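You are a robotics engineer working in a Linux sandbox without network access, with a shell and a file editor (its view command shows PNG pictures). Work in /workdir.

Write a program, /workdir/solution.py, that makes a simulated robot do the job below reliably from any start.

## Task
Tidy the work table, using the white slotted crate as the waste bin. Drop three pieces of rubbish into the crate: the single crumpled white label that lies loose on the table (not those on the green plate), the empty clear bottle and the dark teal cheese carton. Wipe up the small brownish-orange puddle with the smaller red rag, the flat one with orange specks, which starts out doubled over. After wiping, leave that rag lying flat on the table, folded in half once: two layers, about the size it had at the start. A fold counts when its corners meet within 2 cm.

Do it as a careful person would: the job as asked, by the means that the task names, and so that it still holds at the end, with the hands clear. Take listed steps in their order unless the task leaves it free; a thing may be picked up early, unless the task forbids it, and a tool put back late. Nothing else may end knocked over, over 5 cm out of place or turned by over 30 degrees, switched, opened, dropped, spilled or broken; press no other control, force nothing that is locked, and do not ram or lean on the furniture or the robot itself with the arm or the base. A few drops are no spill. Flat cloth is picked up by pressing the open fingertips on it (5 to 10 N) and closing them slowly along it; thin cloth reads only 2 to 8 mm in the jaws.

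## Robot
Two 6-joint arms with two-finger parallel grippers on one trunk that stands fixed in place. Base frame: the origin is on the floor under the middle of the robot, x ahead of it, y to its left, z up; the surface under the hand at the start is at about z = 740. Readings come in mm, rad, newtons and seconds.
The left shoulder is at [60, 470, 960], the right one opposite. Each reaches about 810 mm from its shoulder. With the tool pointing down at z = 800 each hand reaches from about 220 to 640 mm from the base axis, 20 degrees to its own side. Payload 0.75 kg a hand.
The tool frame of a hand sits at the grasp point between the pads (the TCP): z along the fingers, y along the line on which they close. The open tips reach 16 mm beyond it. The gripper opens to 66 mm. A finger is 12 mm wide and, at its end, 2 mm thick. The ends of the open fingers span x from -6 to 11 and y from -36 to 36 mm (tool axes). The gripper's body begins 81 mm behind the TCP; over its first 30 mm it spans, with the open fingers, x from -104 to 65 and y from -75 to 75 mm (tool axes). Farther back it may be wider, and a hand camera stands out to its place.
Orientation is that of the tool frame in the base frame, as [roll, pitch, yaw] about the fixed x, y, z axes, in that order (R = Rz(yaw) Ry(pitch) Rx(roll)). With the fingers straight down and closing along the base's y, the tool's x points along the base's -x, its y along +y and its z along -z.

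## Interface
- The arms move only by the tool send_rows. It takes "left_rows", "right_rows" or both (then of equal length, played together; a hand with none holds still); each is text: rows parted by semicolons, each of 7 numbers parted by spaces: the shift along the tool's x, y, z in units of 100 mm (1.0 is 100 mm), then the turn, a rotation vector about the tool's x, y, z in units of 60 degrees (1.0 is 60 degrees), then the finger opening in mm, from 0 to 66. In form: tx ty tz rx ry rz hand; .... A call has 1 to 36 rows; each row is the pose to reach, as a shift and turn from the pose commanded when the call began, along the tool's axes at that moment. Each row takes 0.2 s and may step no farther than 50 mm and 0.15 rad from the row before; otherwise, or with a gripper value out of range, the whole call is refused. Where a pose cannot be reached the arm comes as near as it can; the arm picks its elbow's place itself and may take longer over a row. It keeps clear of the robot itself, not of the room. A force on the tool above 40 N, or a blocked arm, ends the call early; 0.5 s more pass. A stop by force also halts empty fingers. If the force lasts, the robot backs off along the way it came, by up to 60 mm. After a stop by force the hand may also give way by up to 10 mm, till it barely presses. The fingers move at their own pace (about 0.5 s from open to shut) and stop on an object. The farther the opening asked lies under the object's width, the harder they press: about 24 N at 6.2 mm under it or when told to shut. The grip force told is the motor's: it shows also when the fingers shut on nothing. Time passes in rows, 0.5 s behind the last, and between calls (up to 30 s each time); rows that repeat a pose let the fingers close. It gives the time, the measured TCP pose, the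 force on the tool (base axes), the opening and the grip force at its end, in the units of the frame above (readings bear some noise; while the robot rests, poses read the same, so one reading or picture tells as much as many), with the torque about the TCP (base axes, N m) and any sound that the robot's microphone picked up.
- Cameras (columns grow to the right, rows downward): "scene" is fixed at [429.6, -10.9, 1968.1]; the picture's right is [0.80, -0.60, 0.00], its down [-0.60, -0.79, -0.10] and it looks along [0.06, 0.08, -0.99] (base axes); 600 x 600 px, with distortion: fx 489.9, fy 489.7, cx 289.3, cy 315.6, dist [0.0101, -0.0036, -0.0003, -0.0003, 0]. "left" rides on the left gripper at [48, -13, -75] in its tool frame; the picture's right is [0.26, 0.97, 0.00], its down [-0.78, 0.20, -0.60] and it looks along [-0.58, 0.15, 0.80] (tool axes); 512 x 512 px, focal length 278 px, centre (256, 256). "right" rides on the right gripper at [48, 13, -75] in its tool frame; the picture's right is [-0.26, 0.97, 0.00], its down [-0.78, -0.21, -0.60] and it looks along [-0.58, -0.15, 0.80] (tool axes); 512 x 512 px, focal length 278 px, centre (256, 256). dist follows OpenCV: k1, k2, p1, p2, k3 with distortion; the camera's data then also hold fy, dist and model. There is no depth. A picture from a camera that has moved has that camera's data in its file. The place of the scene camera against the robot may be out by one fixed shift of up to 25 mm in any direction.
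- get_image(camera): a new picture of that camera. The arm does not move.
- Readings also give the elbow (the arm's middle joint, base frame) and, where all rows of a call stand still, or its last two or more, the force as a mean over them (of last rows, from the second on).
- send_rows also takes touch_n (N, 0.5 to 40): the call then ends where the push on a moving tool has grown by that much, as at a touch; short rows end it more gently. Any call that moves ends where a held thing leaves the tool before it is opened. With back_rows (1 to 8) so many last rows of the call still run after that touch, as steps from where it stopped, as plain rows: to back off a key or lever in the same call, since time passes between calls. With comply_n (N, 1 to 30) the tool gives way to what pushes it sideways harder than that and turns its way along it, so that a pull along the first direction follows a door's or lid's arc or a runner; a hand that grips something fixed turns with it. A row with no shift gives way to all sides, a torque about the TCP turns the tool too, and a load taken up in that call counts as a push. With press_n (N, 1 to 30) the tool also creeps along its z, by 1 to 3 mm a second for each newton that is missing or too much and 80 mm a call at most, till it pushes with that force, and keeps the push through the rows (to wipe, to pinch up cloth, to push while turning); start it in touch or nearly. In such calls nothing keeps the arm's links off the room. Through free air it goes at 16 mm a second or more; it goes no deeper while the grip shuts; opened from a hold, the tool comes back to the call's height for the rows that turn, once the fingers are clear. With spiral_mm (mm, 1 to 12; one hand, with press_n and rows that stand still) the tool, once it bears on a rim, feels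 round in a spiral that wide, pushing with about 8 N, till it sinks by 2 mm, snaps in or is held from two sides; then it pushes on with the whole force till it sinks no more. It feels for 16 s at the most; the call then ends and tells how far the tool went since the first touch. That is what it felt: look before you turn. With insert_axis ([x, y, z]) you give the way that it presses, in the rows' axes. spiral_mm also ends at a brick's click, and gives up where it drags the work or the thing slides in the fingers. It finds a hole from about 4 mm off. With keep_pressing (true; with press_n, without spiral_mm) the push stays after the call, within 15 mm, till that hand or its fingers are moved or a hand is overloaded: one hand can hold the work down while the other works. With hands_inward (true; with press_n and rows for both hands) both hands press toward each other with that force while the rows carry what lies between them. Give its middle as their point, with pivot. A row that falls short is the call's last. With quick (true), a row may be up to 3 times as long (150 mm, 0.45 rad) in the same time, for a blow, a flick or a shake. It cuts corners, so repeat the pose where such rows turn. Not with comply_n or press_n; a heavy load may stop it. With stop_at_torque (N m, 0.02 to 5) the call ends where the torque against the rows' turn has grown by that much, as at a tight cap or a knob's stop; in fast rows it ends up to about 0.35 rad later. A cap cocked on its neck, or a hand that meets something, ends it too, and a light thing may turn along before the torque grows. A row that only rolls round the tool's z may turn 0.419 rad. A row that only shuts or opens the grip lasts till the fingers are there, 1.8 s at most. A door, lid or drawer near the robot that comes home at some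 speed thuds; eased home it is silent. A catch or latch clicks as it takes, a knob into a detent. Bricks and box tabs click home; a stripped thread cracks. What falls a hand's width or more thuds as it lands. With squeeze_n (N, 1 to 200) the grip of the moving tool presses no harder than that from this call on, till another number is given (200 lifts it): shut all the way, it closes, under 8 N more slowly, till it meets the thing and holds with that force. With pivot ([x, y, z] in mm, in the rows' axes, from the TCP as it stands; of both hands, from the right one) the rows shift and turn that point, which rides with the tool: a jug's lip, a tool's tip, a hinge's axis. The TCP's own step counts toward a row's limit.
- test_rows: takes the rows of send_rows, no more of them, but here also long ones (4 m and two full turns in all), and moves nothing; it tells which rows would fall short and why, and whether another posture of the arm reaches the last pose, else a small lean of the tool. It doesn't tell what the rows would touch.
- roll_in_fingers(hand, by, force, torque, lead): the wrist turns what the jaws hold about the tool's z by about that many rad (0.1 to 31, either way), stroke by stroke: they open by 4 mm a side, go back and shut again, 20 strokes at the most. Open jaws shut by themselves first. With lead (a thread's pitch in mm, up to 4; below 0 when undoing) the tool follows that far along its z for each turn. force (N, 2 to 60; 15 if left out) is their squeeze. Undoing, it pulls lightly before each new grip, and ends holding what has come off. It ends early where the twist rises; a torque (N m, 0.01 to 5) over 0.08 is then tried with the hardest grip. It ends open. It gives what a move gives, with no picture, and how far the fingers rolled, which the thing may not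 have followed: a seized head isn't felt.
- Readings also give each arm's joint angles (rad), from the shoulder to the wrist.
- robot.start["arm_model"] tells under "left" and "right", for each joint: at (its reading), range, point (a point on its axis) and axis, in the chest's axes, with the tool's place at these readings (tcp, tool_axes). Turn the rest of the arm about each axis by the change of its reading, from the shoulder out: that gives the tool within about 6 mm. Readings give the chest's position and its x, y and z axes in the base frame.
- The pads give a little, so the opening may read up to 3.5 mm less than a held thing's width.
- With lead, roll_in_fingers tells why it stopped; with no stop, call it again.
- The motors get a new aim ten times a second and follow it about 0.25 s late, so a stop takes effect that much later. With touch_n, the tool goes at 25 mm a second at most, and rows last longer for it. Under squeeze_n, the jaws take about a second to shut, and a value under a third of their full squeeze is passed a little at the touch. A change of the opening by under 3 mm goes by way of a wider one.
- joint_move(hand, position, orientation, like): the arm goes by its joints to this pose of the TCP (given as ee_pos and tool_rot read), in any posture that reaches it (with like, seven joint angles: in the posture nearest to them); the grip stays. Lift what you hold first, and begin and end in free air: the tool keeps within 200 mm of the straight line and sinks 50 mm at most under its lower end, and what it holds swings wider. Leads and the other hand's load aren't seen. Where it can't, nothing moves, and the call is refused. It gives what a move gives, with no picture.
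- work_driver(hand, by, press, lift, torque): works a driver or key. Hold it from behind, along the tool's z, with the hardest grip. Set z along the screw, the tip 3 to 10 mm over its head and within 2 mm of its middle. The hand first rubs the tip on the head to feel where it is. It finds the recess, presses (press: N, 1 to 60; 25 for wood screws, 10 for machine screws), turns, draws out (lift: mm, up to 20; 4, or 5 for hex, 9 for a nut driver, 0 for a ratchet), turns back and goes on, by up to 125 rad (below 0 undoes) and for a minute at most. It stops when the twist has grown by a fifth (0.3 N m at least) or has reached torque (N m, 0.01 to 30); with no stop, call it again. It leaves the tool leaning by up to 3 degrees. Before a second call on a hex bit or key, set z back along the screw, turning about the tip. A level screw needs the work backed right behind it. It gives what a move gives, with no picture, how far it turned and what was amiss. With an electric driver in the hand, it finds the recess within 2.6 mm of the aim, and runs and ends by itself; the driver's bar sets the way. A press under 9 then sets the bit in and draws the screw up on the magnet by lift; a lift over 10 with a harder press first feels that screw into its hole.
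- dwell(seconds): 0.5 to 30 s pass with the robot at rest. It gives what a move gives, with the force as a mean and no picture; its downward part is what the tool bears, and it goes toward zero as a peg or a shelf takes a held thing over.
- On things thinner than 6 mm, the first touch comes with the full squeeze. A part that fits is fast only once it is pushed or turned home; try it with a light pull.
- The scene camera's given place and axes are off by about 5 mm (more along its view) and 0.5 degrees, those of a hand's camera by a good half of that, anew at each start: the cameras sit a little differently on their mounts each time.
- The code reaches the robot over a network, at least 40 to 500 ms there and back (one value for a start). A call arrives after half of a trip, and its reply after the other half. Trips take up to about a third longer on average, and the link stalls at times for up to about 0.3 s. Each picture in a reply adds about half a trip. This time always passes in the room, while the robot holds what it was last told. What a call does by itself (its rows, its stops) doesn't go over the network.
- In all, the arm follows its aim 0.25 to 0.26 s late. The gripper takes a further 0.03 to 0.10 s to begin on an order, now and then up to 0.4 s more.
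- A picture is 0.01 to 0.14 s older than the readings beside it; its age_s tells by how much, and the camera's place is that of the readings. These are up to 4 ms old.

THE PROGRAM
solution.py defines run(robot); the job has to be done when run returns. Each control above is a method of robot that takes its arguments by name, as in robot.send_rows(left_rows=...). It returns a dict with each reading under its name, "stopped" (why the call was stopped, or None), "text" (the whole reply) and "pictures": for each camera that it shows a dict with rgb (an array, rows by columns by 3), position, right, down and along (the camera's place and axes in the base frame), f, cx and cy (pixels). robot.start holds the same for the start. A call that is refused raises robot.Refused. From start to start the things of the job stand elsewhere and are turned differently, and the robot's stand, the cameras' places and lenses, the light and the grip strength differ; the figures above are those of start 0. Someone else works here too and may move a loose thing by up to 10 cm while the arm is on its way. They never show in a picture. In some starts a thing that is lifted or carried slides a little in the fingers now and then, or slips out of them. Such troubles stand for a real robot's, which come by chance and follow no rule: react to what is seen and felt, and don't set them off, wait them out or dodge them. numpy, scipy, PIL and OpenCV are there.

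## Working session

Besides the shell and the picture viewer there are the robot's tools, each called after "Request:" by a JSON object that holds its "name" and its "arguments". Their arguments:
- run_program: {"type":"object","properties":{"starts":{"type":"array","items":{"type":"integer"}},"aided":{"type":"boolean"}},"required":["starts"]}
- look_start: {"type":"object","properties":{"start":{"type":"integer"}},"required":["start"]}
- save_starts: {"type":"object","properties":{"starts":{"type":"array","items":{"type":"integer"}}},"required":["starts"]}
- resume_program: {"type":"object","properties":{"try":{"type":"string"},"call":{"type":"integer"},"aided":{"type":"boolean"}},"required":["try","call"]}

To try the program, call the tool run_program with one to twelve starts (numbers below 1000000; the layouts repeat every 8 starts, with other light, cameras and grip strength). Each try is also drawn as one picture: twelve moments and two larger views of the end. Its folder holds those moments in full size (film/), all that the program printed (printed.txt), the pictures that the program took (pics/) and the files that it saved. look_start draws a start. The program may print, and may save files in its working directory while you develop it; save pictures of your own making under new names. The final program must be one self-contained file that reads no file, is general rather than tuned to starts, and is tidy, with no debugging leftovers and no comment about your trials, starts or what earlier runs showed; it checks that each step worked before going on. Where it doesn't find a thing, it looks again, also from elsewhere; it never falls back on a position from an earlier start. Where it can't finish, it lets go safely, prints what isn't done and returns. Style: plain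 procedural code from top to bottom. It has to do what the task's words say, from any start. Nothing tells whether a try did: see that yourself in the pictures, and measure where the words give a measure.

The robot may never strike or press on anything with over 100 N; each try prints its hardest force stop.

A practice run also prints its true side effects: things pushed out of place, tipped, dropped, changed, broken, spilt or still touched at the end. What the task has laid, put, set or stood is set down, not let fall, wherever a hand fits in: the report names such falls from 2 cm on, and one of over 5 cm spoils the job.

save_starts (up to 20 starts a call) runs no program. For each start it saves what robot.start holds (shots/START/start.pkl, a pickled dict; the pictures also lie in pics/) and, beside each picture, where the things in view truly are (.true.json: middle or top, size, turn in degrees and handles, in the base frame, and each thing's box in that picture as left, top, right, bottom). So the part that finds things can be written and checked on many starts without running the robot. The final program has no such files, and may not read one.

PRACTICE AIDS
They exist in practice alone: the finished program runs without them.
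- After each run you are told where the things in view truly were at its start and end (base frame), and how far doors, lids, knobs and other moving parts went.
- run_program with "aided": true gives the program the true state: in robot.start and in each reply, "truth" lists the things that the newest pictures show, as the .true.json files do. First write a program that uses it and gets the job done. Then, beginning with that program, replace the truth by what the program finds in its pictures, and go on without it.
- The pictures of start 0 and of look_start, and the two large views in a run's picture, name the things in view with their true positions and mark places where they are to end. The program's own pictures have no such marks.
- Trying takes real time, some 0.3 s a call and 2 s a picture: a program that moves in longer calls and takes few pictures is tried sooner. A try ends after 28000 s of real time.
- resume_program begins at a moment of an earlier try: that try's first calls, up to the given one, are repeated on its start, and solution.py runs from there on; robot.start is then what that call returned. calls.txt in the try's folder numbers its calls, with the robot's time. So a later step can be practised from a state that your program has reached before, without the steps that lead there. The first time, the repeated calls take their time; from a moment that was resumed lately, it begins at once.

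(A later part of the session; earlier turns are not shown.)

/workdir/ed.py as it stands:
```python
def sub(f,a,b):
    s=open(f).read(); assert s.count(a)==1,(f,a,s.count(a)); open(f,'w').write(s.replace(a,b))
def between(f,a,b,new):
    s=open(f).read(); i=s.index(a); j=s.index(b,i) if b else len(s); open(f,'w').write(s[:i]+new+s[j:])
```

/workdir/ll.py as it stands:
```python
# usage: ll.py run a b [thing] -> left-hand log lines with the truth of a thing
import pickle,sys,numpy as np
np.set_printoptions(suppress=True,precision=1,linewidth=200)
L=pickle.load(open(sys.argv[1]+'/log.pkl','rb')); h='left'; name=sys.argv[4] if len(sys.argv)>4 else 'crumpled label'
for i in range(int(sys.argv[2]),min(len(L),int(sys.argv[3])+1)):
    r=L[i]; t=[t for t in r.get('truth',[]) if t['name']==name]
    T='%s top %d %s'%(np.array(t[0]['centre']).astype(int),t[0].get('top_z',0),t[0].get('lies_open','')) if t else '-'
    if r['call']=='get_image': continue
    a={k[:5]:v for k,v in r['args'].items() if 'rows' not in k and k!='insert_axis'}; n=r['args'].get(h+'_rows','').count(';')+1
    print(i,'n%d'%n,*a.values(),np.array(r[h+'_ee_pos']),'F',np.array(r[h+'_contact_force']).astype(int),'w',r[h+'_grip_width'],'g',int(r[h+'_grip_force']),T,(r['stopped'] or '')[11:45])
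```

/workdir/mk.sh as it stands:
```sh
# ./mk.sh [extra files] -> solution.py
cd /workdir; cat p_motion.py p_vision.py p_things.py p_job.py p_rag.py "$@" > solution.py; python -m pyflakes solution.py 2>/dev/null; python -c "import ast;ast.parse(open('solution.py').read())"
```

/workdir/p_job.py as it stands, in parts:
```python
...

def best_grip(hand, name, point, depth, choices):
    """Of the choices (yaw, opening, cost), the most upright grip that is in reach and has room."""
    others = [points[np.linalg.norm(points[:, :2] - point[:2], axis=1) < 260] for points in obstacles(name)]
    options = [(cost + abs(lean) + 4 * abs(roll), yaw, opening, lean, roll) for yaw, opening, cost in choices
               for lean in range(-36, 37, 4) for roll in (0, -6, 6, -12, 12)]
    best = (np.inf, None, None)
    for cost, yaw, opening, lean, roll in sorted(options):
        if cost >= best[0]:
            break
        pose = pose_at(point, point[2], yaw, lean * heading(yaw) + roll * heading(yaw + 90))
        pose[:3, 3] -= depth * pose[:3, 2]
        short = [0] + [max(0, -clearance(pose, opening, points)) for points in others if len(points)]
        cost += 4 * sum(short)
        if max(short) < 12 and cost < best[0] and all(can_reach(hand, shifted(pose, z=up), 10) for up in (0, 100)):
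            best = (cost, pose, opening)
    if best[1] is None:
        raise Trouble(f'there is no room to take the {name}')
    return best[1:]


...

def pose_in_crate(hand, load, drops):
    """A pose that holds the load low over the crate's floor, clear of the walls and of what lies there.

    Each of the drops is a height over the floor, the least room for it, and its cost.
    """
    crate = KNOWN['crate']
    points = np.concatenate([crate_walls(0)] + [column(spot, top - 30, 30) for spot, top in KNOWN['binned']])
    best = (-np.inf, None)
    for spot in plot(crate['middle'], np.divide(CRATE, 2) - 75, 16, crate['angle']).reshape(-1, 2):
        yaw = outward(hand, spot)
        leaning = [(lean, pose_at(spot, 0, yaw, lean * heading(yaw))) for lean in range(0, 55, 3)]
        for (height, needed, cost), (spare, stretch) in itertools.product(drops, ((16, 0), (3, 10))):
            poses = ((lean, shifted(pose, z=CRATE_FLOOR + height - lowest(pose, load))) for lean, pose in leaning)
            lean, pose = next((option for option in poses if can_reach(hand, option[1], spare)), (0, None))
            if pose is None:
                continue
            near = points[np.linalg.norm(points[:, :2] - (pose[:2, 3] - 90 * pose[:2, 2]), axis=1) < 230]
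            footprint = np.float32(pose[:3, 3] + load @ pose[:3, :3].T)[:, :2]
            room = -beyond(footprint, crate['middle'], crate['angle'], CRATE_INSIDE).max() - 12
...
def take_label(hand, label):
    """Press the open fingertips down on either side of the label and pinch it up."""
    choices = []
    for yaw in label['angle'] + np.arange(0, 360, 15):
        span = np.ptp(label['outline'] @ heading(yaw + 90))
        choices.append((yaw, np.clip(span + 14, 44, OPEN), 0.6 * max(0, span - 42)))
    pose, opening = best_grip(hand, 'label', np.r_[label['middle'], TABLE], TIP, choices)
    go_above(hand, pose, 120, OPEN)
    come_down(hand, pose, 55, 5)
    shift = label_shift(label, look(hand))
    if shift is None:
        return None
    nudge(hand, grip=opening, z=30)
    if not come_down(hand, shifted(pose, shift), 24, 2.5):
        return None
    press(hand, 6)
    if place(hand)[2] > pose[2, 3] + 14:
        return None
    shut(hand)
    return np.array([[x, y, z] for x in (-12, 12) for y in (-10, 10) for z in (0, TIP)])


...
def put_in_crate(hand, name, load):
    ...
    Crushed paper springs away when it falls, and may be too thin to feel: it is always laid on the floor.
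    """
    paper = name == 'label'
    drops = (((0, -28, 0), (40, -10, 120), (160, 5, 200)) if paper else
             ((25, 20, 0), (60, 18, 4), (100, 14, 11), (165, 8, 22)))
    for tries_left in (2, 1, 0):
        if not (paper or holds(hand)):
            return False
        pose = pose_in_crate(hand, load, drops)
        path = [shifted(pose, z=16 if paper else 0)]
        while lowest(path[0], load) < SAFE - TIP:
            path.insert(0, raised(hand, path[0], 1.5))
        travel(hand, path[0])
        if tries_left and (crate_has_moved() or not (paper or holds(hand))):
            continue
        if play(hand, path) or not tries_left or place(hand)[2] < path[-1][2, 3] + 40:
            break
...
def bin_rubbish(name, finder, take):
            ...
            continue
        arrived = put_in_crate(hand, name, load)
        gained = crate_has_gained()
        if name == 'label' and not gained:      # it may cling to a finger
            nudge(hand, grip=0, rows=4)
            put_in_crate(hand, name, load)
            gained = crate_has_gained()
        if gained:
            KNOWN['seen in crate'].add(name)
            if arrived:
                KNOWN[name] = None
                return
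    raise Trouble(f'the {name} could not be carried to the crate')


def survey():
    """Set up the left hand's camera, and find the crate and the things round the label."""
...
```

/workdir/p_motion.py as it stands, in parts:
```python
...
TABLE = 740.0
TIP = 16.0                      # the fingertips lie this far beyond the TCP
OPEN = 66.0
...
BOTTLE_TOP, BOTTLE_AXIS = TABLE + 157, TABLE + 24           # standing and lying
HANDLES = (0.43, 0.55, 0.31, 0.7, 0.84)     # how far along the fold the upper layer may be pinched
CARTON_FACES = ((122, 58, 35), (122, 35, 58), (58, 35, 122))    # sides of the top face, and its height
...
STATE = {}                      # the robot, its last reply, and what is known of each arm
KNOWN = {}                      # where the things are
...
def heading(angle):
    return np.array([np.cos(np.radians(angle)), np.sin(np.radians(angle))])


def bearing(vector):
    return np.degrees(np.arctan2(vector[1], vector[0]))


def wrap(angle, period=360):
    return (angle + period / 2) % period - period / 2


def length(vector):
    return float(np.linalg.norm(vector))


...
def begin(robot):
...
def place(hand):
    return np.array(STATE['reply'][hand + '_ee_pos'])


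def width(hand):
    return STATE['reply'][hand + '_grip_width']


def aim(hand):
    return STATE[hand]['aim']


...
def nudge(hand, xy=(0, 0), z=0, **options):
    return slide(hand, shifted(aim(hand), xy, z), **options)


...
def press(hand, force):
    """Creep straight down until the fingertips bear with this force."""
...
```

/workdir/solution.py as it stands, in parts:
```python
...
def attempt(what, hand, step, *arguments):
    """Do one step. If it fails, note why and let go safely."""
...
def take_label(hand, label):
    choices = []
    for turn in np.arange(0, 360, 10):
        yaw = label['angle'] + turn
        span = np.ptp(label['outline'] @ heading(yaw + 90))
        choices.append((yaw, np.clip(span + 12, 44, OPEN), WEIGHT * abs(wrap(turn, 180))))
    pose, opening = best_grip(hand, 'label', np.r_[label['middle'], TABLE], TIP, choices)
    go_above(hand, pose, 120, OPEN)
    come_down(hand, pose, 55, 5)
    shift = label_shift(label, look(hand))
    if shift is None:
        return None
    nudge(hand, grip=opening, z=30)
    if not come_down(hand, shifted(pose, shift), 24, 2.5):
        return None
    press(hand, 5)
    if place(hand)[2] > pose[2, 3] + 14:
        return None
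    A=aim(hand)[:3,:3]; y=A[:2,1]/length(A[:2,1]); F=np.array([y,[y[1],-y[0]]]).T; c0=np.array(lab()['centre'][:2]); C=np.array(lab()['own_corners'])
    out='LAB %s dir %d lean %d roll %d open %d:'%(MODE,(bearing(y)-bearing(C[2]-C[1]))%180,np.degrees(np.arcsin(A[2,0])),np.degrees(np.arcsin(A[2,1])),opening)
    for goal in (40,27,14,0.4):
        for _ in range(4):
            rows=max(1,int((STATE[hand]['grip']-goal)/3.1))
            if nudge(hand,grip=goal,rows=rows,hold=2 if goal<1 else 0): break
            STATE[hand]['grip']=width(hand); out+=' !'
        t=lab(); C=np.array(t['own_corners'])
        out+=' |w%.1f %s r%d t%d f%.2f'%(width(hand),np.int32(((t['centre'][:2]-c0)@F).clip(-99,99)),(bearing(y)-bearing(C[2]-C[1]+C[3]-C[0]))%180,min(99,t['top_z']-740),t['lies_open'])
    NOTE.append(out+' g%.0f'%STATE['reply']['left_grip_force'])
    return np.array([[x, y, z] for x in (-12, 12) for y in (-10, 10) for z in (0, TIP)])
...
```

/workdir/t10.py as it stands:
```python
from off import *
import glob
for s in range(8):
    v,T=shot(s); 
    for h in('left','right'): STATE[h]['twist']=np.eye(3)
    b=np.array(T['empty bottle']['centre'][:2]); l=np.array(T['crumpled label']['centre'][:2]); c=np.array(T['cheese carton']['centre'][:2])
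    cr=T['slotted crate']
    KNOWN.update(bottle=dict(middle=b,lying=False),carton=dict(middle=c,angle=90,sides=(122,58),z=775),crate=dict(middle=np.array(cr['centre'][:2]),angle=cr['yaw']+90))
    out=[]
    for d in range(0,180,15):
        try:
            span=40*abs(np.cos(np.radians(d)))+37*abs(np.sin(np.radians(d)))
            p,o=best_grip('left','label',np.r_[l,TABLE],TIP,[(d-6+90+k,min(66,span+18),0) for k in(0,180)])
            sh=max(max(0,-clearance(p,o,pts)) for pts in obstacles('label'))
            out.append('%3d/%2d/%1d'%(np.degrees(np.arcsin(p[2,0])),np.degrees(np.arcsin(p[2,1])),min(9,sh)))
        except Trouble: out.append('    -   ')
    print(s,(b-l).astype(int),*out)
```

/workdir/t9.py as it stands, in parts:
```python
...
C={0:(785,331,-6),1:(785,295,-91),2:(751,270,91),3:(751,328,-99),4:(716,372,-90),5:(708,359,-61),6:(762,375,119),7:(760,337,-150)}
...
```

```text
truly, at the end (base frame, mm): slotted crate middle [758.0, 374.0, 812.0], turned 119.0 degrees; empty bottle middle [644.0, 356.0, 822.0], turned 47.0 degrees; cheese carton middle [320.0, 150.0, 757.0], turned -90.0 degrees; small rag middle [380.0, 30.0, 742.0], its own corners [[278.0, 26.0, 740.0], [300.0, 30.0, 743.0], [465.0, -14.0, 744.0], [446.0, -42.0, 740.0]], 69% lying open; white work table top [588.0, -33.0, 740.0], turned -90.0 degrees; bottle cap middle [644.0, 356.0, 893.0], turned 47.0 degrees; large rag middle [320.0, -470.0, 751.0], its own corners [[279.0, -373.0, 740.0], [336.0, -566.0, 740.0], [389.0, -545.0, 740.0], [337.0, -370.0, 740.0]], 43% lying open; bottle cap middle [769.0, 50.0, 888.0], turned 25.0 degrees; paper strip middle [551.0, -381.0, 740.0], its own corners [[562.0, -374.0, 741.0], [522.0, -384.0, 740.0], [524.0, -390.0, 740.0], [578.0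, -381.0, 741.0]], 100% lying open; bottle cap middle [822.0, 65.0, 888.0], turned -102.0 degrees; bottle cap middle [690.0, -14.0, 888.0], turned -94.0 degrees; drink bottle middle [769.0, 50.0, 817.0], turned 25.0 degrees; glue cap middle [461.0, -221.0, 753.0], turned -56.0 degrees; drink bottle middle [822.0, 65.0, 817.0], turned -102.0 degrees; bottle cap middle [779.0, -5.0, 888.0], turned 80.0 degrees
TRUE [ 21.  -8.  13. -31.] = [23. 34.] top 751 open 0.69 calls 77 cpu 15

start 55: the program ran to its end; ended at 131 s after 64 calls; force stops 0; side effects: none; picture: runs/034_start55/film.png
truly, at the start (base frame, mm): crumpled label middle [360.0, 200.0, 742.0], its own corners [[342.0, 220.0, 740.0], [338.0, 183.0, 742.0], [378.0, 180.0, 742.0], [382.0, 216.0, 740.0]], 100% lying open; slotted crate middle [760.0, 337.0, 812.0], turned -150.0 degrees; empty bottle middle [445.0, 132.0, 817.0], turned 116.0 degrees; cheese carton middle [320.0, 100.0, 757.0], turned -90.0 degrees; small rag middle [380.0, -20.0, 742.0], its own corners [[278.0, -24.0, 740.0], [300.0, -20.0, 743.0], [465.0, -64.0, 744.0], [446.0, -92.0, 740.0]], 69% lying open; white work table top [587.0, -84.0, 740.0], turned -90.0 degrees; bottle cap middle [445.0, 132.0, 888.0], turned 116.0 degrees; glue cap middle [461.0, -271.0, 753.0], turned -57.0 degrees; paper label middle [526.0, -175.0, 750.0], its own corners [[505.0, -192.0, 756.0], [510.0, -153.0, 756.0], [548.0, -157.0, 746.0], [543.0, -197.0, 745.0]], 100% lying open; paper label middle [542.0, -142.0, 751.0], its own corners [[557.0, -165.0, 745.0], [565.0, -126.0, 748.0], [528.0, -120.0, 762.0], [518.0, -157.0, 753.0]], 100% lying open; paper label middle [540.0, -152.0, 751.0], its own corners [[516.0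, -141.0, 761.0], [552.0, -126.0, 752.0], [566.0, -163.0, 746.0], [528.0, -177.0, 749.0]], 100% lying open; paper label middle [537.0, -206.0, 748.0], its own corners [[516.0, -188.0, 753.0], [520.0, -228.0, 753.0], [559.0, -224.0, 746.0], [554.0, -184.0, 743.0]], 100% lying open; paper label middle [545.0, -219.0, 748.0], its own corners [[521.0, -204.0, 751.0], [531.0, -243.0, 753.0], [569.0, -233.0, 746.0], [559.0, -194.0, 745.0]], 100% lying open; paper label middle [554.0, -193.0, 745.0], its own corners [[566.0, -219.0, 744.0], [529.0, -205.0, 750.0], [543.0, -168.0, 746.0], [580.0, -182.0, 743.0]], 100% lying open; paper label middle [565.0, -163.0, 745.0], its own corners [[575.0, -189.0, 744.0], [591.0, -152.0, 744.0], [554.0, -137.0, 749.0], [539.0, -174.0, 748.0]], 100% lying open; paper label middle [581.0, -115.0, 750.0], its own corners [[608.0, -107.0, 750.0], [573.0, -89.0, 759.0], [554.0, -123.0, 751.0], [589.0, -141.0, 743.0]], 100% lying open
truly, at the end (base frame, mm): crumpled label middle [784.0, 377.0, 751.0], its own corners [[810.0, 374.0, 750.0], [784.0, 400.0, 750.0], [765.0, 379.0, 758.0], [777.0, 359.0, 745.0]], 77% lying open; slotted crate middle [759.0, 336.0, 812.0], turned -150.0 degrees; empty bottle middle [445.0, 132.0, 817.0], turned 116.0 degrees; cheese carton middle [320.0, 100.0, 757.0], turned -90.0 degrees; small rag middle [380.0, -20.0, 742.0], its own corners [[278.0, -24.0, 740.0], [300.0, -20.0, 743.0], [465.0, -64.0, 744.0], [446.0, -92.0, 740.0]], 69% lying open; white work table top [587.0, -84.0, 740.0], turned -90.0 degrees; large rag middle [320.0, -520.0, 751.0], its own corners [[279.0, -423.0, 740.0], [336.0, -616.0, 740.0], [389.0, -596.0, 740.0], [337.0, -421.0, 740.0]], 43% lying open; bottle cap middle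 [445.0, 132.0, 888.0], turned 116.0 degrees; paper strip middle [551.0, -431.0, 740.0], its own corners [[562.0, -424.0, 741.0], [522.0, -434.0, 740.0], [524.0, -441.0, 740.0], [578.0, -431.0, 741.0]], 100% lying open; glue cap middle [461.0, -271.0, 753.0], turned -57.0 degrees; bottle cap middle [769.0, -1.0, 888.0], turned 25.0 degrees; bottle cap middle [822.0, 15.0, 888.0], turned -102.0 degrees; drink bottle middle [769.0, -1.0, 817.0], turned 25.0 degrees; bottle cap middle [690.0, -64.0, 888.0], turned -94.0 degrees
TRUE [ 21.  -8.  13. -31.] = [23. 34.] top 751 open 0.69 calls 65 cpu 11

start 56: the program ran to its end; ended at 125 s after 59 calls; force stops 0; side effects: none; picture: runs/034_start56/film.png
truly, at the start (base frame, mm): crumpled label middle [360.0, 200.0, 742.0], its own corners [[342.0, 220.0, 740.0], [338.0, 184.0, 742.0], [378.0, 180.0, 742.0], [382.0, 216.0, 740.0]], 100% lying open; slotted crate middle [785.0, 331.0, 812.0], turned -6.0 degrees; empty bottle middle [432.0, 248.0, 817.0], turned -44.0 degrees; cheese carton middle [320.0, 100.0, 757.0], turned -90.0 degrees; small rag middle [380.0, -20.0, 742.0], its own corners [[278.0, -24.0, 740.0], [300.0, -20.0, 743.0], [465.0, -64.0, 744.0], [446.0, -92.0, 740.0]], 69% lying open; white work table top [588.0, -83.0, 740.0], turned -90.0 degrees; bottle cap middle [432.0, 248.0, 888.0], turned -44.0 degrees; paper label middle [526.0, -175.0, 750.0], its own corners [[505.0, -192.0, 756.0], [510.0, -152.0, 756.0], [548.0, -157.0, 746.0], [543.0, -197.0, 745.0]], 100% lying open; paper label middle [542.0, -141.0, 751.0], its own corners [[557.0, -165.0, 745.0], [565.0, -126.0, 748.0], [528.0, -119.0, 762.0], [518.0, -157.0, 753.0]], 100% lying open; paper label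 middle [540.0, -151.0, 751.0], its own corners [[516.0, -141.0, 761.0], [552.0, -126.0, 752.0], [566.0, -162.0, 746.0], [528.0, -177.0, 749.0]], 100% lying open; glue cap middle [461.0, -271.0, 753.0], turned -56.0 degrees; paper label middle [537.0, -206.0, 748.0], its own corners [[516.0, -188.0, 753.0], [520.0, -228.0, 753.0], [559.0, -223.0, 746.0], [554.0, -184.0, 743.0]], 100% lying open; paper label middle [581.0, -115.0, 750.0], its own corners [[608.0, -107.0, 750.0], [573.0, -89.0, 759.0], [554.0, -123.0, 751.0], [589.0, -141.0, 743.0]], 100% lying open; paper label middle [565.0, -163.0, 745.0], its own corners [[575.0, -189.0, 744.0], [591.0, -152.0, 744.0], [554.0, -137.0, 749.0], [539.0, -174.0, 748.0]], 100% lying open; bottle cap middle [690.0, -64.0, 888.0], turned -94.0 degrees; paper label middle [554.0, -193.0, 745.0], its own corners [[566.0, -219.0, 744.0], [529.0, -205.0, 750.0], [543.0, -167.0, 746.0], [580.0, -182.0, 743.0]], 100% lying open
truly, at the end (base frame, mm): crumpled label middle [753.0, 386.0, 753.0], its own corners [[755.0, 372.0, 745.0], [769.0, 398.0, 747.0], [731.0, 390.0, 745.0], [753.0, 383.0, 773.0]], 48% lying open; slotted crate middle [775.0, 333.0, 812.0], turned -5.0 degrees; empty bottle middle [432.0, 248.0, 817.0], turned -44.0 degrees; cheese carton middle [320.0, 100.0, 757.0], turned -90.0 degrees; small rag middle [380.0, -20.0, 742.0], its own corners [[278.0, -24.0, 740.0], [300.0, -20.0, 743.0], [465.0, -64.0, 744.0], [446.0, -92.0, 740.0]], 69% lying open; white work table top [588.0, -83.0, 740.0], turned -90.0 degrees; large rag middle [320.0, -520.0, 751.0], its own corners [[279.0, -423.0, 740.0], [336.0, -616.0, 740.0], [389.0, -595.0, 740.0], [337.0, -420.0, 740.0]], 43% lying open; bottle cap middle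 [432.0, 248.0, 888.0], turned -44.0 degrees; paper strip middle [551.0, -431.0, 740.0], its own corners [[562.0, -424.0, 741.0], [522.0, -434.0, 740.0], [524.0, -440.0, 740.0], [578.0, -431.0, 741.0]], 100% lying open; glue cap middle [461.0, -271.0, 753.0], turned -56.0 degrees; bottle cap middle [769.0, 0.0, 888.0], turned 25.0 degrees; bottle cap middle [822.0, 15.0, 888.0], turned -102.0 degrees
TRUE [ 21.  -8.  13. -31.] = [23. 34.] top 751 open 0.69 calls 60 cpu 11

start 57: the program ran to its end; ended at 143 s after 79 calls; force stops 0; side effects: none; picture: runs/034_start57/film.png
truly, at the start (base frame, mm): crumpled label middle [360.0, 250.0, 742.0], its own corners [[342.0, 270.0, 740.0], [338.0, 233.0, 742.0], [378.0, 230.0, 742.0], [382.0, 266.0, 740.0]], 100% lying open; slotted crate middle [785.0, 295.0, 812.0], turned -91.0 degrees; empty bottle middle [426.0, 203.0, 817.0], turned -29.0 degrees; cheese carton middle [320.0, 150.0, 757.0], turned -90.0 degrees; small rag middle [380.0, 30.0, 742.0], its own corners [[278.0, 26.0, 740.0], [300.0, 30.0, 743.0], [465.0, -14.0, 744.0], [446.0, -42.0, 740.0]], 69% lying open; white work table top [587.0, -34.0, 740.0], turned -90.0 degrees; bottle cap middle [426.0, 203.0, 888.0], turned -29.0 degrees; glue cap middle [461.0, -221.0, 753.0], turned -57.0 degrees; paper label middle [526.0, -125.0, 750.0], its own corners [[505.0, -142.0, 756.0], [510.0, -103.0, 756.0], [548.0, -107.0, 746.0], [543.0, -147.0, 745.0]], 100% lying open; paper label middle [540.0, -102.0, 751.0], its own corners [[516.0, -91.0, 761.0], [552.0, -76.0, 752.0], [566.0, -113.0, 746.0], [528.0, -127.0, 749.0]], 100% lying open; paper label middle [542.0, -92.0, 751.0], its own corners [[557.0, -115.0, 745.0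], [565.0, -76.0, 748.0], [528.0, -70.0, 762.0], [518.0, -107.0, 753.0]], 100% lying open; paper label middle [537.0, -156.0, 748.0], its own corners [[516.0, -138.0, 753.0], [520.0, -178.0, 753.0], [559.0, -174.0, 746.0], [554.0, -134.0, 743.0]], 100% lying open; paper label middle [545.0, -169.0, 748.0], its own corners [[521.0, -154.0, 751.0], [531.0, -193.0, 753.0], [569.0, -183.0, 746.0], [559.0, -144.0, 745.0]], 100% lying open
truly, at the end (base frame, mm): crumpled label middle [595.0, 240.0, 749.0], its own corners [[605.0, 264.0, 749.0], [617.0, 231.0, 752.0], [580.0, 219.0, 748.0], [591.0, 236.0, 751.0]], 81% lying open; slotted crate middle [785.0, 294.0, 812.0], turned -91.0 degrees; empty bottle middle [665.0, 355.0, 769.0], turned 66.0 degrees; cheese carton middle [320.0, 150.0, 757.0], turned -90.0 degrees; small rag middle [380.0, 30.0, 742.0], its own corners [[278.0, 26.0, 740.0], [300.0, 30.0, 743.0], [465.0, -14.0, 744.0], [446.0, -42.0, 740.0]], 69% lying open; white work table top [587.0, -34.0, 740.0], turned -90.0 degrees; bottle cap middle [600.0, 385.0, 769.0], turned 66.0 degrees; large rag middle [320.0, -470.0, 751.0], its own corners [[279.0, -373.0, 740.0], [336.0, -566.0, 740.0], [389.0, -546.0, 740.0], [337.0, -371.0, 740.0]], 43% lying open; bottle cap middle [769.0, 49.0, 888.0], turned 25.0 degrees; bottle cap middle [822.0, 65.0, 888.0], turned -102.0 degrees; bottle cap middle [690.0, -14.0, 888.0], turned -94.0 degrees; drink bottle middle [769.0, 49.0, 817.0], turned 25.0 degrees; drink bottle middle [822.0, 65.0, 817.0], turned -102.0 degrees; bottle cap middle [779.0, -5.0, 888.0], turned 80.0 degrees; paper strip middle [551.0, -381.0, 740.0], its own corners [[562.0, -374.0, 741.0], [522.0, -384.0, 740.0], [524.0, -391.0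, 740.0], [578.0, -381.0, 741.0]], 100% lying open; bottle cap middle [883.0, 54.0, 888.0], turned 9.0 degrees
TRUE [ 21.  -8.  13. -31.] = [23. 34.] top 751 open 0.69 calls 80 cpu 16

start 58: the program ran to its end; ended at 119 s after 59 calls; force stops 0; side effects: none; picture: runs/034_start58/film.png
truly, at the start (base frame, mm): crumpled label middle [360.0, 250.0, 742.0], its own corners [[342.0, 270.0, 740.0], [338.0, 234.0, 742.0], [378.0, 230.0, 742.0], [382.0, 266.0, 740.0]], 100% lying open; slotted crate middle [751.0, 270.0, 812.0], turned 91.0 degrees; empty bottle middle [428.0, 197.0, 817.0], turned -171.0 degrees; cheese carton middle [320.0, 150.0, 757.0], turned -90.0 degrees; small rag middle [380.0, 30.0, 742.0], its own corners [[278.0, 26.0, 740.0], [300.0, 30.0, 743.0], [465.0, -14.0, 744.0], [446.0, -42.0, 740.0]], 69% lying open; white work table top [588.0, -33.0, 740.0], turned -90.0 degrees; bottle cap middle [428.0, 197.0, 888.0], turned -171.0 degrees; glue cap middle [461.0, -221.0, 753.0], turned -56.0 degrees; paper label middle [526.0, -125.0, 750.0], its own corners [[505.0, -142.0, 756.0], [510.0, -102.0, 756.0], [548.0, -107.0, 746.0], [543.0, -147.0, 745.0]], 100% lying open; paper label middle [540.0, -101.0, 751.0], its own corners [[516.0, -91.0, 761.0], [552.0, -76.0, 752.0], [566.0, -112.0, 746.0], [528.0, -127.0, 749.0]], 100% lying open; paper label middle [542.0, -91.0, 751.0], its own corners [[557.0, -115.0, 745.0], [565.0, -76.0, 748.0], [528.0, -69.0, 762.0], [518.0, -107.0, 753.0]], 100% lying open; paper label middle [537.0, -156.0, 748.0], its own corners [[516.0, -138.0, 753.0], [520.0, -178.0, 753.0], [559.0, -173.0, 746.0], [554.0, -134.0, 743.0]], 100% lying open; paper label middle [545.0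, -168.0, 748.0], its own corners [[521.0, -154.0, 751.0], [531.0, -192.0, 753.0], [569.0, -183.0, 746.0], [559.0, -144.0, 745.0]], 100% lying open; paper label middle [554.0, -143.0, 745.0], its own corners [[566.0, -169.0, 744.0], [529.0, -155.0, 750.0], [543.0, -117.0, 746.0], [580.0, -132.0, 743.0]], 100% lying open; paper label middle [565.0, -113.0, 745.0], its own corners [[575.0, -139.0, 744.0], [591.0, -102.0, 744.0], [554.0, -87.0, 749.0], [539.0, -124.0, 748.0]], 100% lying open; paper label middle [567.0, -119.0, 746.0], its own corners [[545.0, -137.0, 746.0], [585.0, -141.0, 744.0], [589.0, -101.0, 745.0], [549.0, -98.0, 749.0]], 100% lying open
truly, at the end (base frame, mm): crumpled label middle [666.0, 263.0, 752.0], its own corners [[679.0, 267.0, 761.0], [675.0, 278.0, 748.0], [644.0, 261.0, 756.0], [672.0, 245.0, 757.0]], 58% lying open; slotted crate middle [751.0, 270.0, 812.0], turned 91.0 degrees; empty bottle middle [428.0, 197.0, 817.0], turned -171.0 degrees; cheese carton middle [320.0, 150.0, 757.0], turned -90.0 degrees; small rag middle [380.0, 30.0, 742.0], its own corners [[278.0, 26.0, 740.0], [300.0, 30.0, 743.0], [465.0, -14.0, 744.0], [446.0, -42.0, 740.0]], 69% lying open; white work table top [588.0, -33.0, 740.0], turned -90.0 degrees; bottle cap middle [428.0, 197.0, 888.0], turned -171.0 degrees; large rag middle [320.0, -470.0, 751.0], its own corners [[279.0, -373.0, 740.0], [336.0, -566.0, 740.0], [389.0, -545.0, 740.0], [337.0, -370.0, 740.0]], 43% lying open; bottle cap middle [769.0, 50.0, 888.0], turned 25.0 degrees; bottle cap middle [822.0, 65.0, 888.0], turned -102.0 degrees; bottle cap middle [690.0, -14.0, 888.0], turned -94.0 degrees; drink bottle middle [769.0, 50.0, 817.0], turned 25.0 degrees; bottle cap middle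 [779.0, -5.0, 888.0], turned 80.0 degrees; paper strip middle [551.0, -381.0, 740.0], its own corners [[562.0, -374.0, 741.0], [522.0, -384.0, 740.0], [524.0, -390.0, 740.0], [578.0, -381.0, 741.0]], 100% lying open; drink bottle middle [822.0, 65.0, 817.0], turned -102.0 degrees; labelled bottle middle [690.0, -14.0, 817.0], turned -94.0 degrees
TRUE [ 21.  -8.  13. -31.] = [23. 34.] top 751 open 0.69 calls 60 cpu 10

start 59: the program ran to its end; ended at 101 s after 57 calls; force stops 0; side effects: none; picture: runs/034_start59/film.png
truly, at the start (base frame, mm): crumpled label middle [360.0, 200.0, 742.0], its own corners [[342.0, 220.0, 740.0], [338.0, 183.0, 742.0], [378.0, 180.0, 742.0], [382.0, 216.0, 740.0]], 100% lying open; slotted crate middle [751.0, 328.0, 812.0], turned -99.0 degrees; empty bottle middle [443.0, 228.0, 817.0], turned -32.0 degrees; cheese carton middle [320.0, 100.0, 757.0], turned -90.0 degrees; small rag middle [380.0, -20.0, 742.0], its own corners [[278.0, -24.0, 740.0], [300.0, -20.0, 743.0], [465.0, -64.0, 744.0], [446.0, -92.0, 740.0]], 69% lying open; white work table top [587.0, -84.0, 740.0], turned -90.0 degrees; bottle cap middle [443.0, 228.0, 888.0], turned -32.0 degrees; glue cap middle [461.0, -271.0, 753.0], turned -57.0 degrees; paper label middle [526.0, -175.0, 750.0], its own corners [[505.0, -192.0, 756.0], [510.0, -153.0, 756.0], [548.0, -157.0, 746.0], [543.0, -197.0, 745.0]], 100% lying open; paper label middle [542.0, -142.0, 751.0], its own corners [[557.0, -165.0, 745.0], [565.0, -126.0, 748.0], [528.0, -120.0, 762.0], [518.0, -157.0, 753.0]], 100% lying open; paper label middle [540.0, -152.0, 751.0], its own corners [[516.0, -141.0, 761.0], [552.0, -126.0, 752.0], [566.0, -163.0, 746.0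], [528.0, -177.0, 749.0]], 100% lying open; paper label middle [537.0, -206.0, 748.0], its own corners [[516.0, -188.0, 753.0], [520.0, -228.0, 753.0], [559.0, -224.0, 746.0], [554.0, -184.0, 743.0]], 100% lying open; paper label middle [545.0, -219.0, 748.0], its own corners [[521.0, -204.0, 751.0], [531.0, -243.0, 753.0], [569.0, -233.0, 746.0], [559.0, -194.0, 745.0]], 100% lying open; paper label middle [565.0, -163.0, 745.0], its own corners [[575.0, -189.0, 744.0], [591.0, -152.0, 744.0], [554.0, -137.0, 749.0], [539.0, -174.0, 748.0]], 100% lying open; paper label middle [554.0, -193.0, 745.0], its own corners [[566.0, -219.0, 744.0], [529.0, -205.0, 750.0], [543.0, -168.0, 746.0], [580.0, -182.0, 743.0]], 100% lying open; paper label middle [581.0, -115.0, 750.0], its own corners [[608.0, -107.0, 750.0], [573.0, -89.0, 759.0], [554.0, -123.0, 751.0], [589.0, -141.0, 743.0]], 100% lying open
truly, at the end (base frame, mm): crumpled label middle [674.0, 390.0, 749.0], its own corners [[685.0, 376.0, 748.0], [690.0, 382.0, 747.0], [684.0, 407.0, 752.0], [654.0, 396.0, 749.0]], 51% lying open; slotted crate middle [751.0, 328.0, 812.0], turned -99.0 degrees; empty bottle middle [443.0, 228.0, 817.0], turned -32.0 degrees; cheese carton middle [320.0, 100.0, 757.0], turned -90.0 degrees; small rag middle [380.0, -20.0, 742.0], its own corners [[278.0, -24.0, 740.0], [300.0, -20.0, 743.0], [465.0, -64.0, 744.0], [446.0, -92.0, 740.0]], 69% lying open; white work table top [587.0, -84.0, 740.0], turned -90.0 degrees; bottle cap middle [443.0, 228.0, 888.0], turned -32.0 degrees; large rag middle [320.0, -520.0, 751.0], its own corners [[279.0, -423.0, 740.0], [336.0, -616.0, 740.0], [389.0, -596.0, 740.0], [337.0, -421.0, 740.0]], 43% lying open; paper strip middle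 [551.0, -431.0, 740.0], its own corners [[562.0, -424.0, 741.0], [522.0, -434.0, 740.0], [524.0, -441.0, 740.0], [578.0, -431.0, 741.0]], 100% lying open; glue cap middle [461.0, -271.0, 753.0], turned -57.0 degrees; bottle cap middle [769.0, -1.0, 888.0], turned 25.0 degrees; bottle cap middle [822.0, 15.0, 888.0], turned -102.0 degrees
TRUE [ 21.  -8.  13. -31.] = [23. 34.] top 751 open 0.69 calls 58 cpu 10
```

```bash
cd /workdir; for r in runs/034_*; do echo "${r: -2} $(grep -h '^LAB' $r/note.txt | sed 's/^LAB //' | tr '\n' '#' | sed 's/#lifted/ lifted/g; s/#end/ end/g')"; done
```

```text
48 A dir 111 lean 0 roll 0 open 59: |w40.3 [-5  2] r99 t4 f1.00 |w25.3 [-5  2] r92 t18 f0.77 |w16.3 [-6  3] r90 t22 f0.57 |w1.4 [-7  3] r90 t25 f0.18 g26 lifted True w1.2 g26 end [723.0, 271.0, 765.0] off 5 gained True#
49 A dir 121 lean 0 roll 0 open 60: |w38.4 [-4  4] r103 t12 f0.99 |w29.8 [-6  5] r97 t18 f0.87 |w15.6 [-5  7] r96 t23 f0.58 |w1.6 [-7  7] r102 t24 f0.23 g21 lifted True w1.6 g21 end [417.0, 1880.0, 1557.0] off 1700 gained False#
50 A dir 148 lean 0 roll 0 open 64: |w42.1 [ 6 -3] r166 t18 f0.91 |w28.1 [ 5 -2] r19 t27 f0.45 |w14.8 [ 6 -3] r46 t32 f0.27 |w1.3 [ 7 -3] r77 t33 f0.12 g23 lifted True w1.2 g23 end [636.0, 188.0, 748.0] off 52 gained True#
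51 A dir 110 lean 0 roll 0 open 58: |w37.8 [ -4 -25] r157 t64 f0.47 |w28.3 [-99  99] r57 t99 f0.93 |w14.7 [ 99 -99] r63 t99 f0.46 |w0.0 [-99  99] r50 t99 f0.62 g26 lifted False w0.0 g25#gone#
52 B dir 15 lean 8 roll 0 open 63: |w40.8 [-5  3] r6 t5 f0.99 |w28.9 [-1  3] r9 t13 f0.80 |w13.5 [-1  4] r8 t16 f0.54 |w5.1 [-3  5] r8 t16 f0.46 g2 lifted True w1.6 g20 end [654.0, 374.0, 750.0] off 21 gained True#
53 B dir 125 lean 0 roll 0 open 64: ! |w40.0 [-4 -7] r136 t33 f0.59 |w27.5 [-99 -99] r1 t99 f0.65 |w13.6 [-99 -99] r163 t99 f0.60 |w0.0 [-99 -99] r142 t99 f0.87 g25 lifted True w0.0 g24 end [-1117.0, -2674.0, 985.0] off 3480 gained True#
54 A dir 123 lean 4 roll 0 open 63: |w40.1 [-8  4] r105 t9 f1.00 |w26.4 [-5  7] r97 t21 f0.79 |w14.6 [-7  7] r95 t25 f0.57 |w1.2 [-8  7] r100 t25 f0.24 g33 lifted True w1.2 g33 end [-1880.0, 800.0, 9.0] off 2588 gained False#
55 B dir 21 lean 20 roll 0 open 66: |w40.5 [0 0] r22 t4 f1.00 |w26.9 [3 2] r28 t7 f1.00 |w13.9 [11  4] r32 t13 f0.82 |w1.4 [7 1] r20 t25 f0.60 g19 lifted True w1.4 g19 end [784.0, 377.0, 751.0] off 24 gained True#
56 B dir 145 lean 16 roll 0 open 65: |w38.6 [6 7] r145 t29 f0.63 |w29.0 [ 3 16] r136 t32 f0.45 |w14.8 [ 2 22] r116 t30 f0.47 |w1.2 [ 4 26] r121 t28 f0.41 g19 lifted True w1.2 g19 end [753.0, 386.0, 753.0] off 22 gained True#
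57 A dir 114 lean 0 roll 0 open 58: |w39.9 [-7 -9] r59 t17 f0.92 ! |w24.8 [-8 -9] r65 t29 f0.68 |w11.9 [ -6 -10] r86 t36 f0.34 |w1.3 [ -4 -10] r94 t37 f0.18 g33 lifted True w1.3 g33 end [595.0, 240.0, 749.0] off 115 gained False#
58 B dir 28 lean 24 roll 0 open 66: |w39.6 [-3 -1] r26 t12 f1.00 |w25.4 [-5 -3] r15 t23 f0.70 |w16.6 [-7 -5] r20 t19 f0.69 |w1.6 [-4 -5] r26 t23 f0.42 g32 lifted True w1.6 g32 end [666.0, 263.0, 752.0] off 23 gained True#
59 B dir 134 lean 16 roll 0 open 63: |w40.5 [12 -6] r116 t9 f1.00 ! |w25.9 [11 -9] r117 t13 f0.86 |w13.4 [ 13 -10] r128 t13 f0.73 |w1.4 [14 -9] r128 t13 f0.48 g34 lifted True w1.4 g33 end [674.0, 390.0, 749.0] off 30 gained True#
```

```bash
cd /workdir && for s in 49 54 57; do n=$(grep "put_in_crate(left label" runs/034_start$s/note.txt | cut -d' ' -f1); grep pose_in_crate runs/034_start$s/note.txt | tail -1; python3 ll.py runs/034_start$s $((n-8)) $((n-1)) | cut -c1-100; done; for s in 51 53; do n=$(grep "take_label\|label_shift" runs/034_start$s/note.txt | head -1| cut -d' ' -f1); python3 ll.py runs/034_start$s $((n+3)) $((n+8)) | cut -c1-130; done
```

```text
65 t104 pose_in_crate(left) -> P[704. 206. 766.] z[ 65. -27. -71.] 
66 n11 [720.9 198.5 976.7] F [-21   7   0] w 1.6 g 21 [723 190 979] top 1001 0.24 
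68 n11 [712.8 201.5 826.3] F [-8  5 17] w 1.6 g 20 [715 192 828] top 849 0.23 
69 n8 3 [710.  202.1 824.4] F [13 -4  7] w 1.6 g 21 [713 193 825] top 847 0.24 
70 n8 3 [709.8 202.2 824.5] F [13 -5  9] w 1.6 g 21 [713 193 825] top 847 0.25 
71 n9 [710.2 202.3 824.7] F [ 5 -1  1] w 5.0 g 0 [714 194 826] top 848 0.24 
72 n3 [710.1 202.7 824.4] F [ 5 -2  0] w 48.0 g 0 [754 203 841] top 857 0.76 
73 n2 [712.4 202.1 827.4] F [ 23 -11   5] w 48.0 g 0 [951 246 806] top 822 0.89 
65 t102 pose_in_crate(left) -> P[649. 260. 765.] z[ 29. -10. -95.] 
66 n9 [671.5 249.8 977.5] F [-27   9  -5] w 1.2 g 33 [677 241 981] top 1001 0.24 
68 n12 [660.5 256.2 832.2] F [ 1  0 23] w 1.2 g 32 [667 248 833] top 851 0.25 
69 n8 3 [653.6 258.7 829.1] F [-10   4   8] w 1.2 g 33 [660 251 830] top 846 0.27 
70 n8 3 [653.3 258.7 829. ] F [-9  4  7] w 1.2 g 33 [660 251 829] top 846 0.28 
71 n9 [652.9 259.2 828.8] F [0 2 9] w 29.9 g 0 [916 538 909] top 921 0.97 
72 n3 [652.7 259.5 828.4] F [-14   5   8] w 47.8 g 0 [ 976 1291 2508] top 2523 0.65 
73 n1 [660.2 258.1 827.6] F [12 -1  9] w 47.9 g 0 [-1143  1334  1064] top 1077 0.81 
68 t118 pose_in_crate(left) -> P[700. 207. 766.] z[ 62. -25. -74.] 
69 n11 [717.7 199.4 965.5] F [-21   7   0] w 1.3 g 33 [709 198 955] top 973 0.23 
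71 n11 [709.5 200.7 824.6] F [-22  10  22] w 1.3 g 33 [698 199 815] top 833 0.24 
72 n8 3 [706.3 201.8 822.6] F [ 4 -1  9] w 1.3 g 32 [695 200 813] top 831 0.24 
73 n8 3 [706.2 201.9 822.6] F [0 0 8] w 1.3 g 33 [695 200 813] top 831 0.24 
74 n9 [706.1 201.8 822.3] F [-16   5   0] w 5.0 g 0 [644 210 806] top 816 0.81 
75 n3 [706.4 202.1 822.3] F [-11   4   0] w 47.9 g 0 [597 239 749] top 752 0.82 
76 n2 [708.1 202.5 825.8] F [ 22 -11   4] w 47.9 g 0 [595 240 749] top 752 0.82 
54 n4 [363.2 196.4 780.5] F [-8  8  5] w 58.9 g 0 [360 200 742] top 744 1.0 
55 n8 5 [365.3 194.4 760.4] F [-3  4  4] w 58.9 g 0 [360 200 742] top 744 1.0 
56 n8 5 [365.5 194.1 756. ] F [-5  4  9] w 58.1 g 0 [360 200 742] top 744 1.0 
57 n8 5 [365.5 194.1 756. ] F [-4  4  9] w 58.1 g 0 [360 200 742] top 744 1.0 
58 n5 [365.6 193.9 756.1] F [-6  5  8] w 37.8 g 3 [337 189 782] top 804 0.47 
59 n4 [365.6 193.7 756.1] F [-6  6  7] w 28.3 g 3 [ 531  -14 1042] top 1057 0.93 
36 n4 [362.7 194.  780.4] F [-9  9  5] w 66.1 g 0 [360 200 742] top 744 1.0 
37 n8 5 [364.1 192.5 760.8] F [-5  6  6] w 66.1 g 0 [360 200 742] top 744 1.0 
38 n8 5 [364.1 192.  756.1] F [-7  7  7] w 66.1 g 0 [360 200 742] top 744 1.0 
39 n8 5 [364.2 192.  756. ] F [-7  7 10] w 66.1 g 0 [360 200 742] top 744 1.0 
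40 n7 [364.1 191.9 756.1] F [-2  1  0] w 39.7 g 0 [357 194 754] top 769 0.7 row 7 (left hand): the held thing 
41 n1 [364.1 191.8 756.2] F [-2  1  0] w 40.0 g 0 [356 192 753] top 773 0.59 
```

```bash
cd /workdir
for r in runs/02[2-6]_* runs/03[034]_*; do grep -m1 "seek(left find_label) -> {" $r/note.txt 2>/dev/null| sed 's/.*long=//; s/ z=.*//; s/short=//; s/angle=//'; done | awk '{printf "%d/%d/%d  ",$1,$2,$3}'; echo
sed -i 's/for d in range(0,180,15)/for d in (140,150,160,170,0,10,20,30)/; s/min(66,span+18)/min(66,span+14)/' t10.py; sed -i 's/for lean in range(-36, 37, 4) for roll/for lean in range(-40, 41, 4) for roll/' p_job.py; python3 t10.py
```

```text
49/41/180  49/41/172  49/41/176  49/41/176  49/40/171  49/41/180  49/41/172  49/41/180  49/41/180  48/40/176  49/41/176  47/41/177  49/41/174  49/41/176  49/41/174  48/41/180  48/41/177  49/41/171  49/40/180  49/41/171  49/40/174  49/41/175  49/40/180  48/40/180  49/41/180  49/41/174  48/41/180  49/40/172  49/40/177  48/40/176  49/41/176  49/41/175  49/40/177  48/41/175  49/40/172  49/41/176  49/41/180  49/41/171  50/41/177  48/40/177  49/41/180  50/40/180  49/41/172  48/41/180  
0 [72 48]  16/ 0/4  16/ 0/6  24/ 0/6  24/ 0/6  28/ 0/9     -        -        -   
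1 [ 66 -47]     -        -        -        -     39/-5/5  35/ 0/5  36/ 0/0  27/ 0/0
2 [ 68 -53]     -        -     39/-11/9  27/-11/9  35/ 0/8  35/ 0/0  28/ 0/0  24/ 0/0
3 [83 28]  16/ 0/7  24/ 0/8  28/ 0/9  27/ 5/9 -31/-11/9     -        -        -   
4 [ 51 -99]   0/ 0/9 -31/11/0 -39/ 0/5  24/ 0/0  16/ 0/0   7/ 0/0   0/ 0/0   4/ 0/3
5 [ 161 -192]   0/ 0/0   0/ 0/0   0/ 0/0   0/ 0/0   0/ 0/0   0/ 0/0   0/ 0/0   4/ 0/3
6 [ 76 -38]     -        -        -     39/-11/9  39/-5/9  35/ 0/9  36/ 0/2  27/ 0/2
7 [ 85 -68]   0/ 0/9   0/ 0/9   0/ 0/9  40/ 0/3  35/ 0/0  27/ 0/0  16/ 0/0  16/ 0/0
```

```bash
cd /workdir && python3 - <<'E'
from ed import *
sub('p_motion.py','''HANDLES = (0.43''','''PAPER_LEAN = 24                 # upright fingertips wedge paper against the table, and it snaps away
HANDLES = (0.43''')
sub('p_job.py','''def best_grip(hand, name, point, depth, choices):
    """Of the choices (yaw, opening, cost), the most upright grip that is in reach and has room."""''','''def best_grip(hand, name, point, depth, choices, best_lean=0):
    """Of the choices (yaw, opening, cost), the grip nearest to the best lean that is in reach and has room."""''')
sub('p_job.py','''    options = [(cost + abs(lean) + 4 * abs(roll), yaw, opening, lean, roll) for yaw, opening, cost in choices
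               for lean''','''    options = [(cost + abs(lean - best_lean) + 4 * abs(roll), yaw, opening, lean, roll)
               for yaw, opening, cost in choices for lean''')
sub('p_job.py','''def pose_in_crate(hand, load, drops):''','''def pose_in_crate(hand, load, drops, least_lean):''')
sub('p_job.py','''for lean in range(0, 55, 3)]''','''for lean in range(least_lean, 55, 3)]''')
sub('p_job.py','''        pose = pose_in_crate(hand, load, drops)''','''        pose = pose_in_crate(hand, load, drops, PAPER_LEAN if paper else 0)''')
sub('p_job.py','''    """Press the open fingertips down on either side of the label and pinch it up."""
    choices = []
    for yaw in label['angle'] + np.arange(0, 360, 15):
        span = np.ptp(label['outline'] @ heading(yaw + 90))
        choices.append((yaw, np.clip(span + 14, 44, OPEN), 0.6 * max(0, span - 42)))
    pose, opening = best_grip(hand, 'label', np.r_[label['middle'], TABLE], TIP, choices)
''','''    """Press the open fingertips down beyond the ends of the label, where its waves lift it, and pinch it up."""
    choices = []
    for turn in range(0, 360, 10):
        span = np.ptp(label['outline'] @ heading(label['angle'] + turn))
        askew = abs(abs(wrap(turn, 180)) - 20)
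        choices.append((label['angle'] + turn - 90, np.clip(span + 12, 44, OPEN), 1.2 * askew))
    pose, opening = best_grip(hand, 'label', np.r_[label['middle'], TABLE], TIP, choices, PAPER_LEAN)
''')
sub('p_job.py','''    press(hand, 6)
    if place''','''    press(hand, 5)
    if place''')
sub('p_job.py','''            KNOWN['seen in crate'].add(name)
            if arrived:''','''            KNOWN['seen in crate'].add(name)
            if arrived or name == 'label':''')
E
sed -i 's/try: p=pose_in_crate(.left.,load,d)/try: p=pose_in_crate("left",load,d,24*(n=="L"))/' t9.py; python3 t9.py 0 14 | cut -c1-60
cat > x_lab2.py <<'E'


def lab(): return TR.get('crumpled label')
def shut(hand):
    A=aim(hand)[:3,:3]; y=A[:2,1]/length(A[:2,1]); F=np.array([y,[y[1],-y[0]]]).T; c0=np.array(lab()['centre'][:2]); C=np.array(lab()['own_corners'])
    out='LAB dir %d lean %d roll %d open %d z%.0f:'%((bearing(y)-bearing(C[2]-C[1]))%180,np.degrees(np.arcsin(A[2,0])),np.degrees(np.arcsin(A[2,1])),width(hand),place(hand)[2])
    for goal in (40,24,0):
        for _ in range(4):
            rows=max(1,int(round((STATE[hand]['grip']-goal)/8)))
            if nudge(hand,grip=goal,rows=rows,hold=3 if goal<1 else 0): break
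            STATE[hand]['grip']=width(hand); out+=' !'
        t=lab(); C=np.array(t['own_corners'])
        out+=' |w%.1f %s r%d t%d f%.2f'%(width(hand),np.int32(((t['centre'][:2]-c0)@F).clip(-99,99)),(bearing(y)-bearing(C[2]-C[1]+C[3]-C[0]))%180,min(99,t['top_z']-740),t['lies_open'])
    NOTE.append(out+' g%.0f'%STATE['reply']['left_grip_force'])
def _run(robot):
    begin(robot); survey()
    attempt('label','left',bin_rubbish,'label',find_label,take_label)
    NOTE.append('LAB end %s off %s %s'%(lab()['centre'],[int(length(lab()['centre'][:2]-b[0])) for b in KNOWN['binned']],KNOWN['not done']))
E
./mk.sh dbg.py x_lab2.py; python3 -c "import ast;ast.parse(open('/workdir/solution.py').read())"
```

```text
0 0 L h  0 l39 b29 f105 a r-1 | B h 25 l36 b32 f 49 a98 r33 
0 14 L h  0 l39 b31 f103 a r-2 | B h 25 l39 b33 f 63 a63 r27
1 0 L h  0 l36 b42 f102 a r17 | B h 25 l18 b30 f 37 a69 r22 
1 14 L h  0 l42 b31 f121 a r30 | B h 60 l18 b35 f 36 a51 r36
2 0 L h  0 l30 b40 f120 a r22 | B h 25 l 3 b31 f 38 a64 r26 
2 14 L h  0 l42 b42 f125 a r26 | B h 25 l 9 b35 f 42 a64 r33
3 0 L h  0 l24 b41 f106 a r32 | B h 60 l 9 b31 f 47 a67 r45 
3 14 L h  0 l27 b39 f105 a r40 | B h 60 l12 b29 f 47 a63 r47
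4 0 L h  0 l24 b52 f104 a r32 | B h 25 l 0 b49 f 36 a67 r25 
4 14 L h  0 l24 b46 f102 a r30 | B h 25 l 0 b43 f 50 a67 r36
5 0 L h  0 l33 b41 f 97 a r24 | B h 25 l 0 b33 f 69 a99 r38 
5 14 L h  0 l45 b44 f 72 a r23 | B h 25 l 0 b31 f 77 a111 r4
6 0 L h  0 l42 b43 f 94 a r22 | B h 25 l 6 b31 f 56 a68 r35 
6 14 L h  0 l39 b43 f102 a r19 | B h 25 l 6 b36 f 48 a68 r28
7 0 L h  0 l36 b41 f109 a r12 | B h 25 l 6 b32 f 41 a58 r24 
7 14 L h  0 l42 b42 f 98 a r15 | B h 25 l 9 b36 f 49 a61 r29
```

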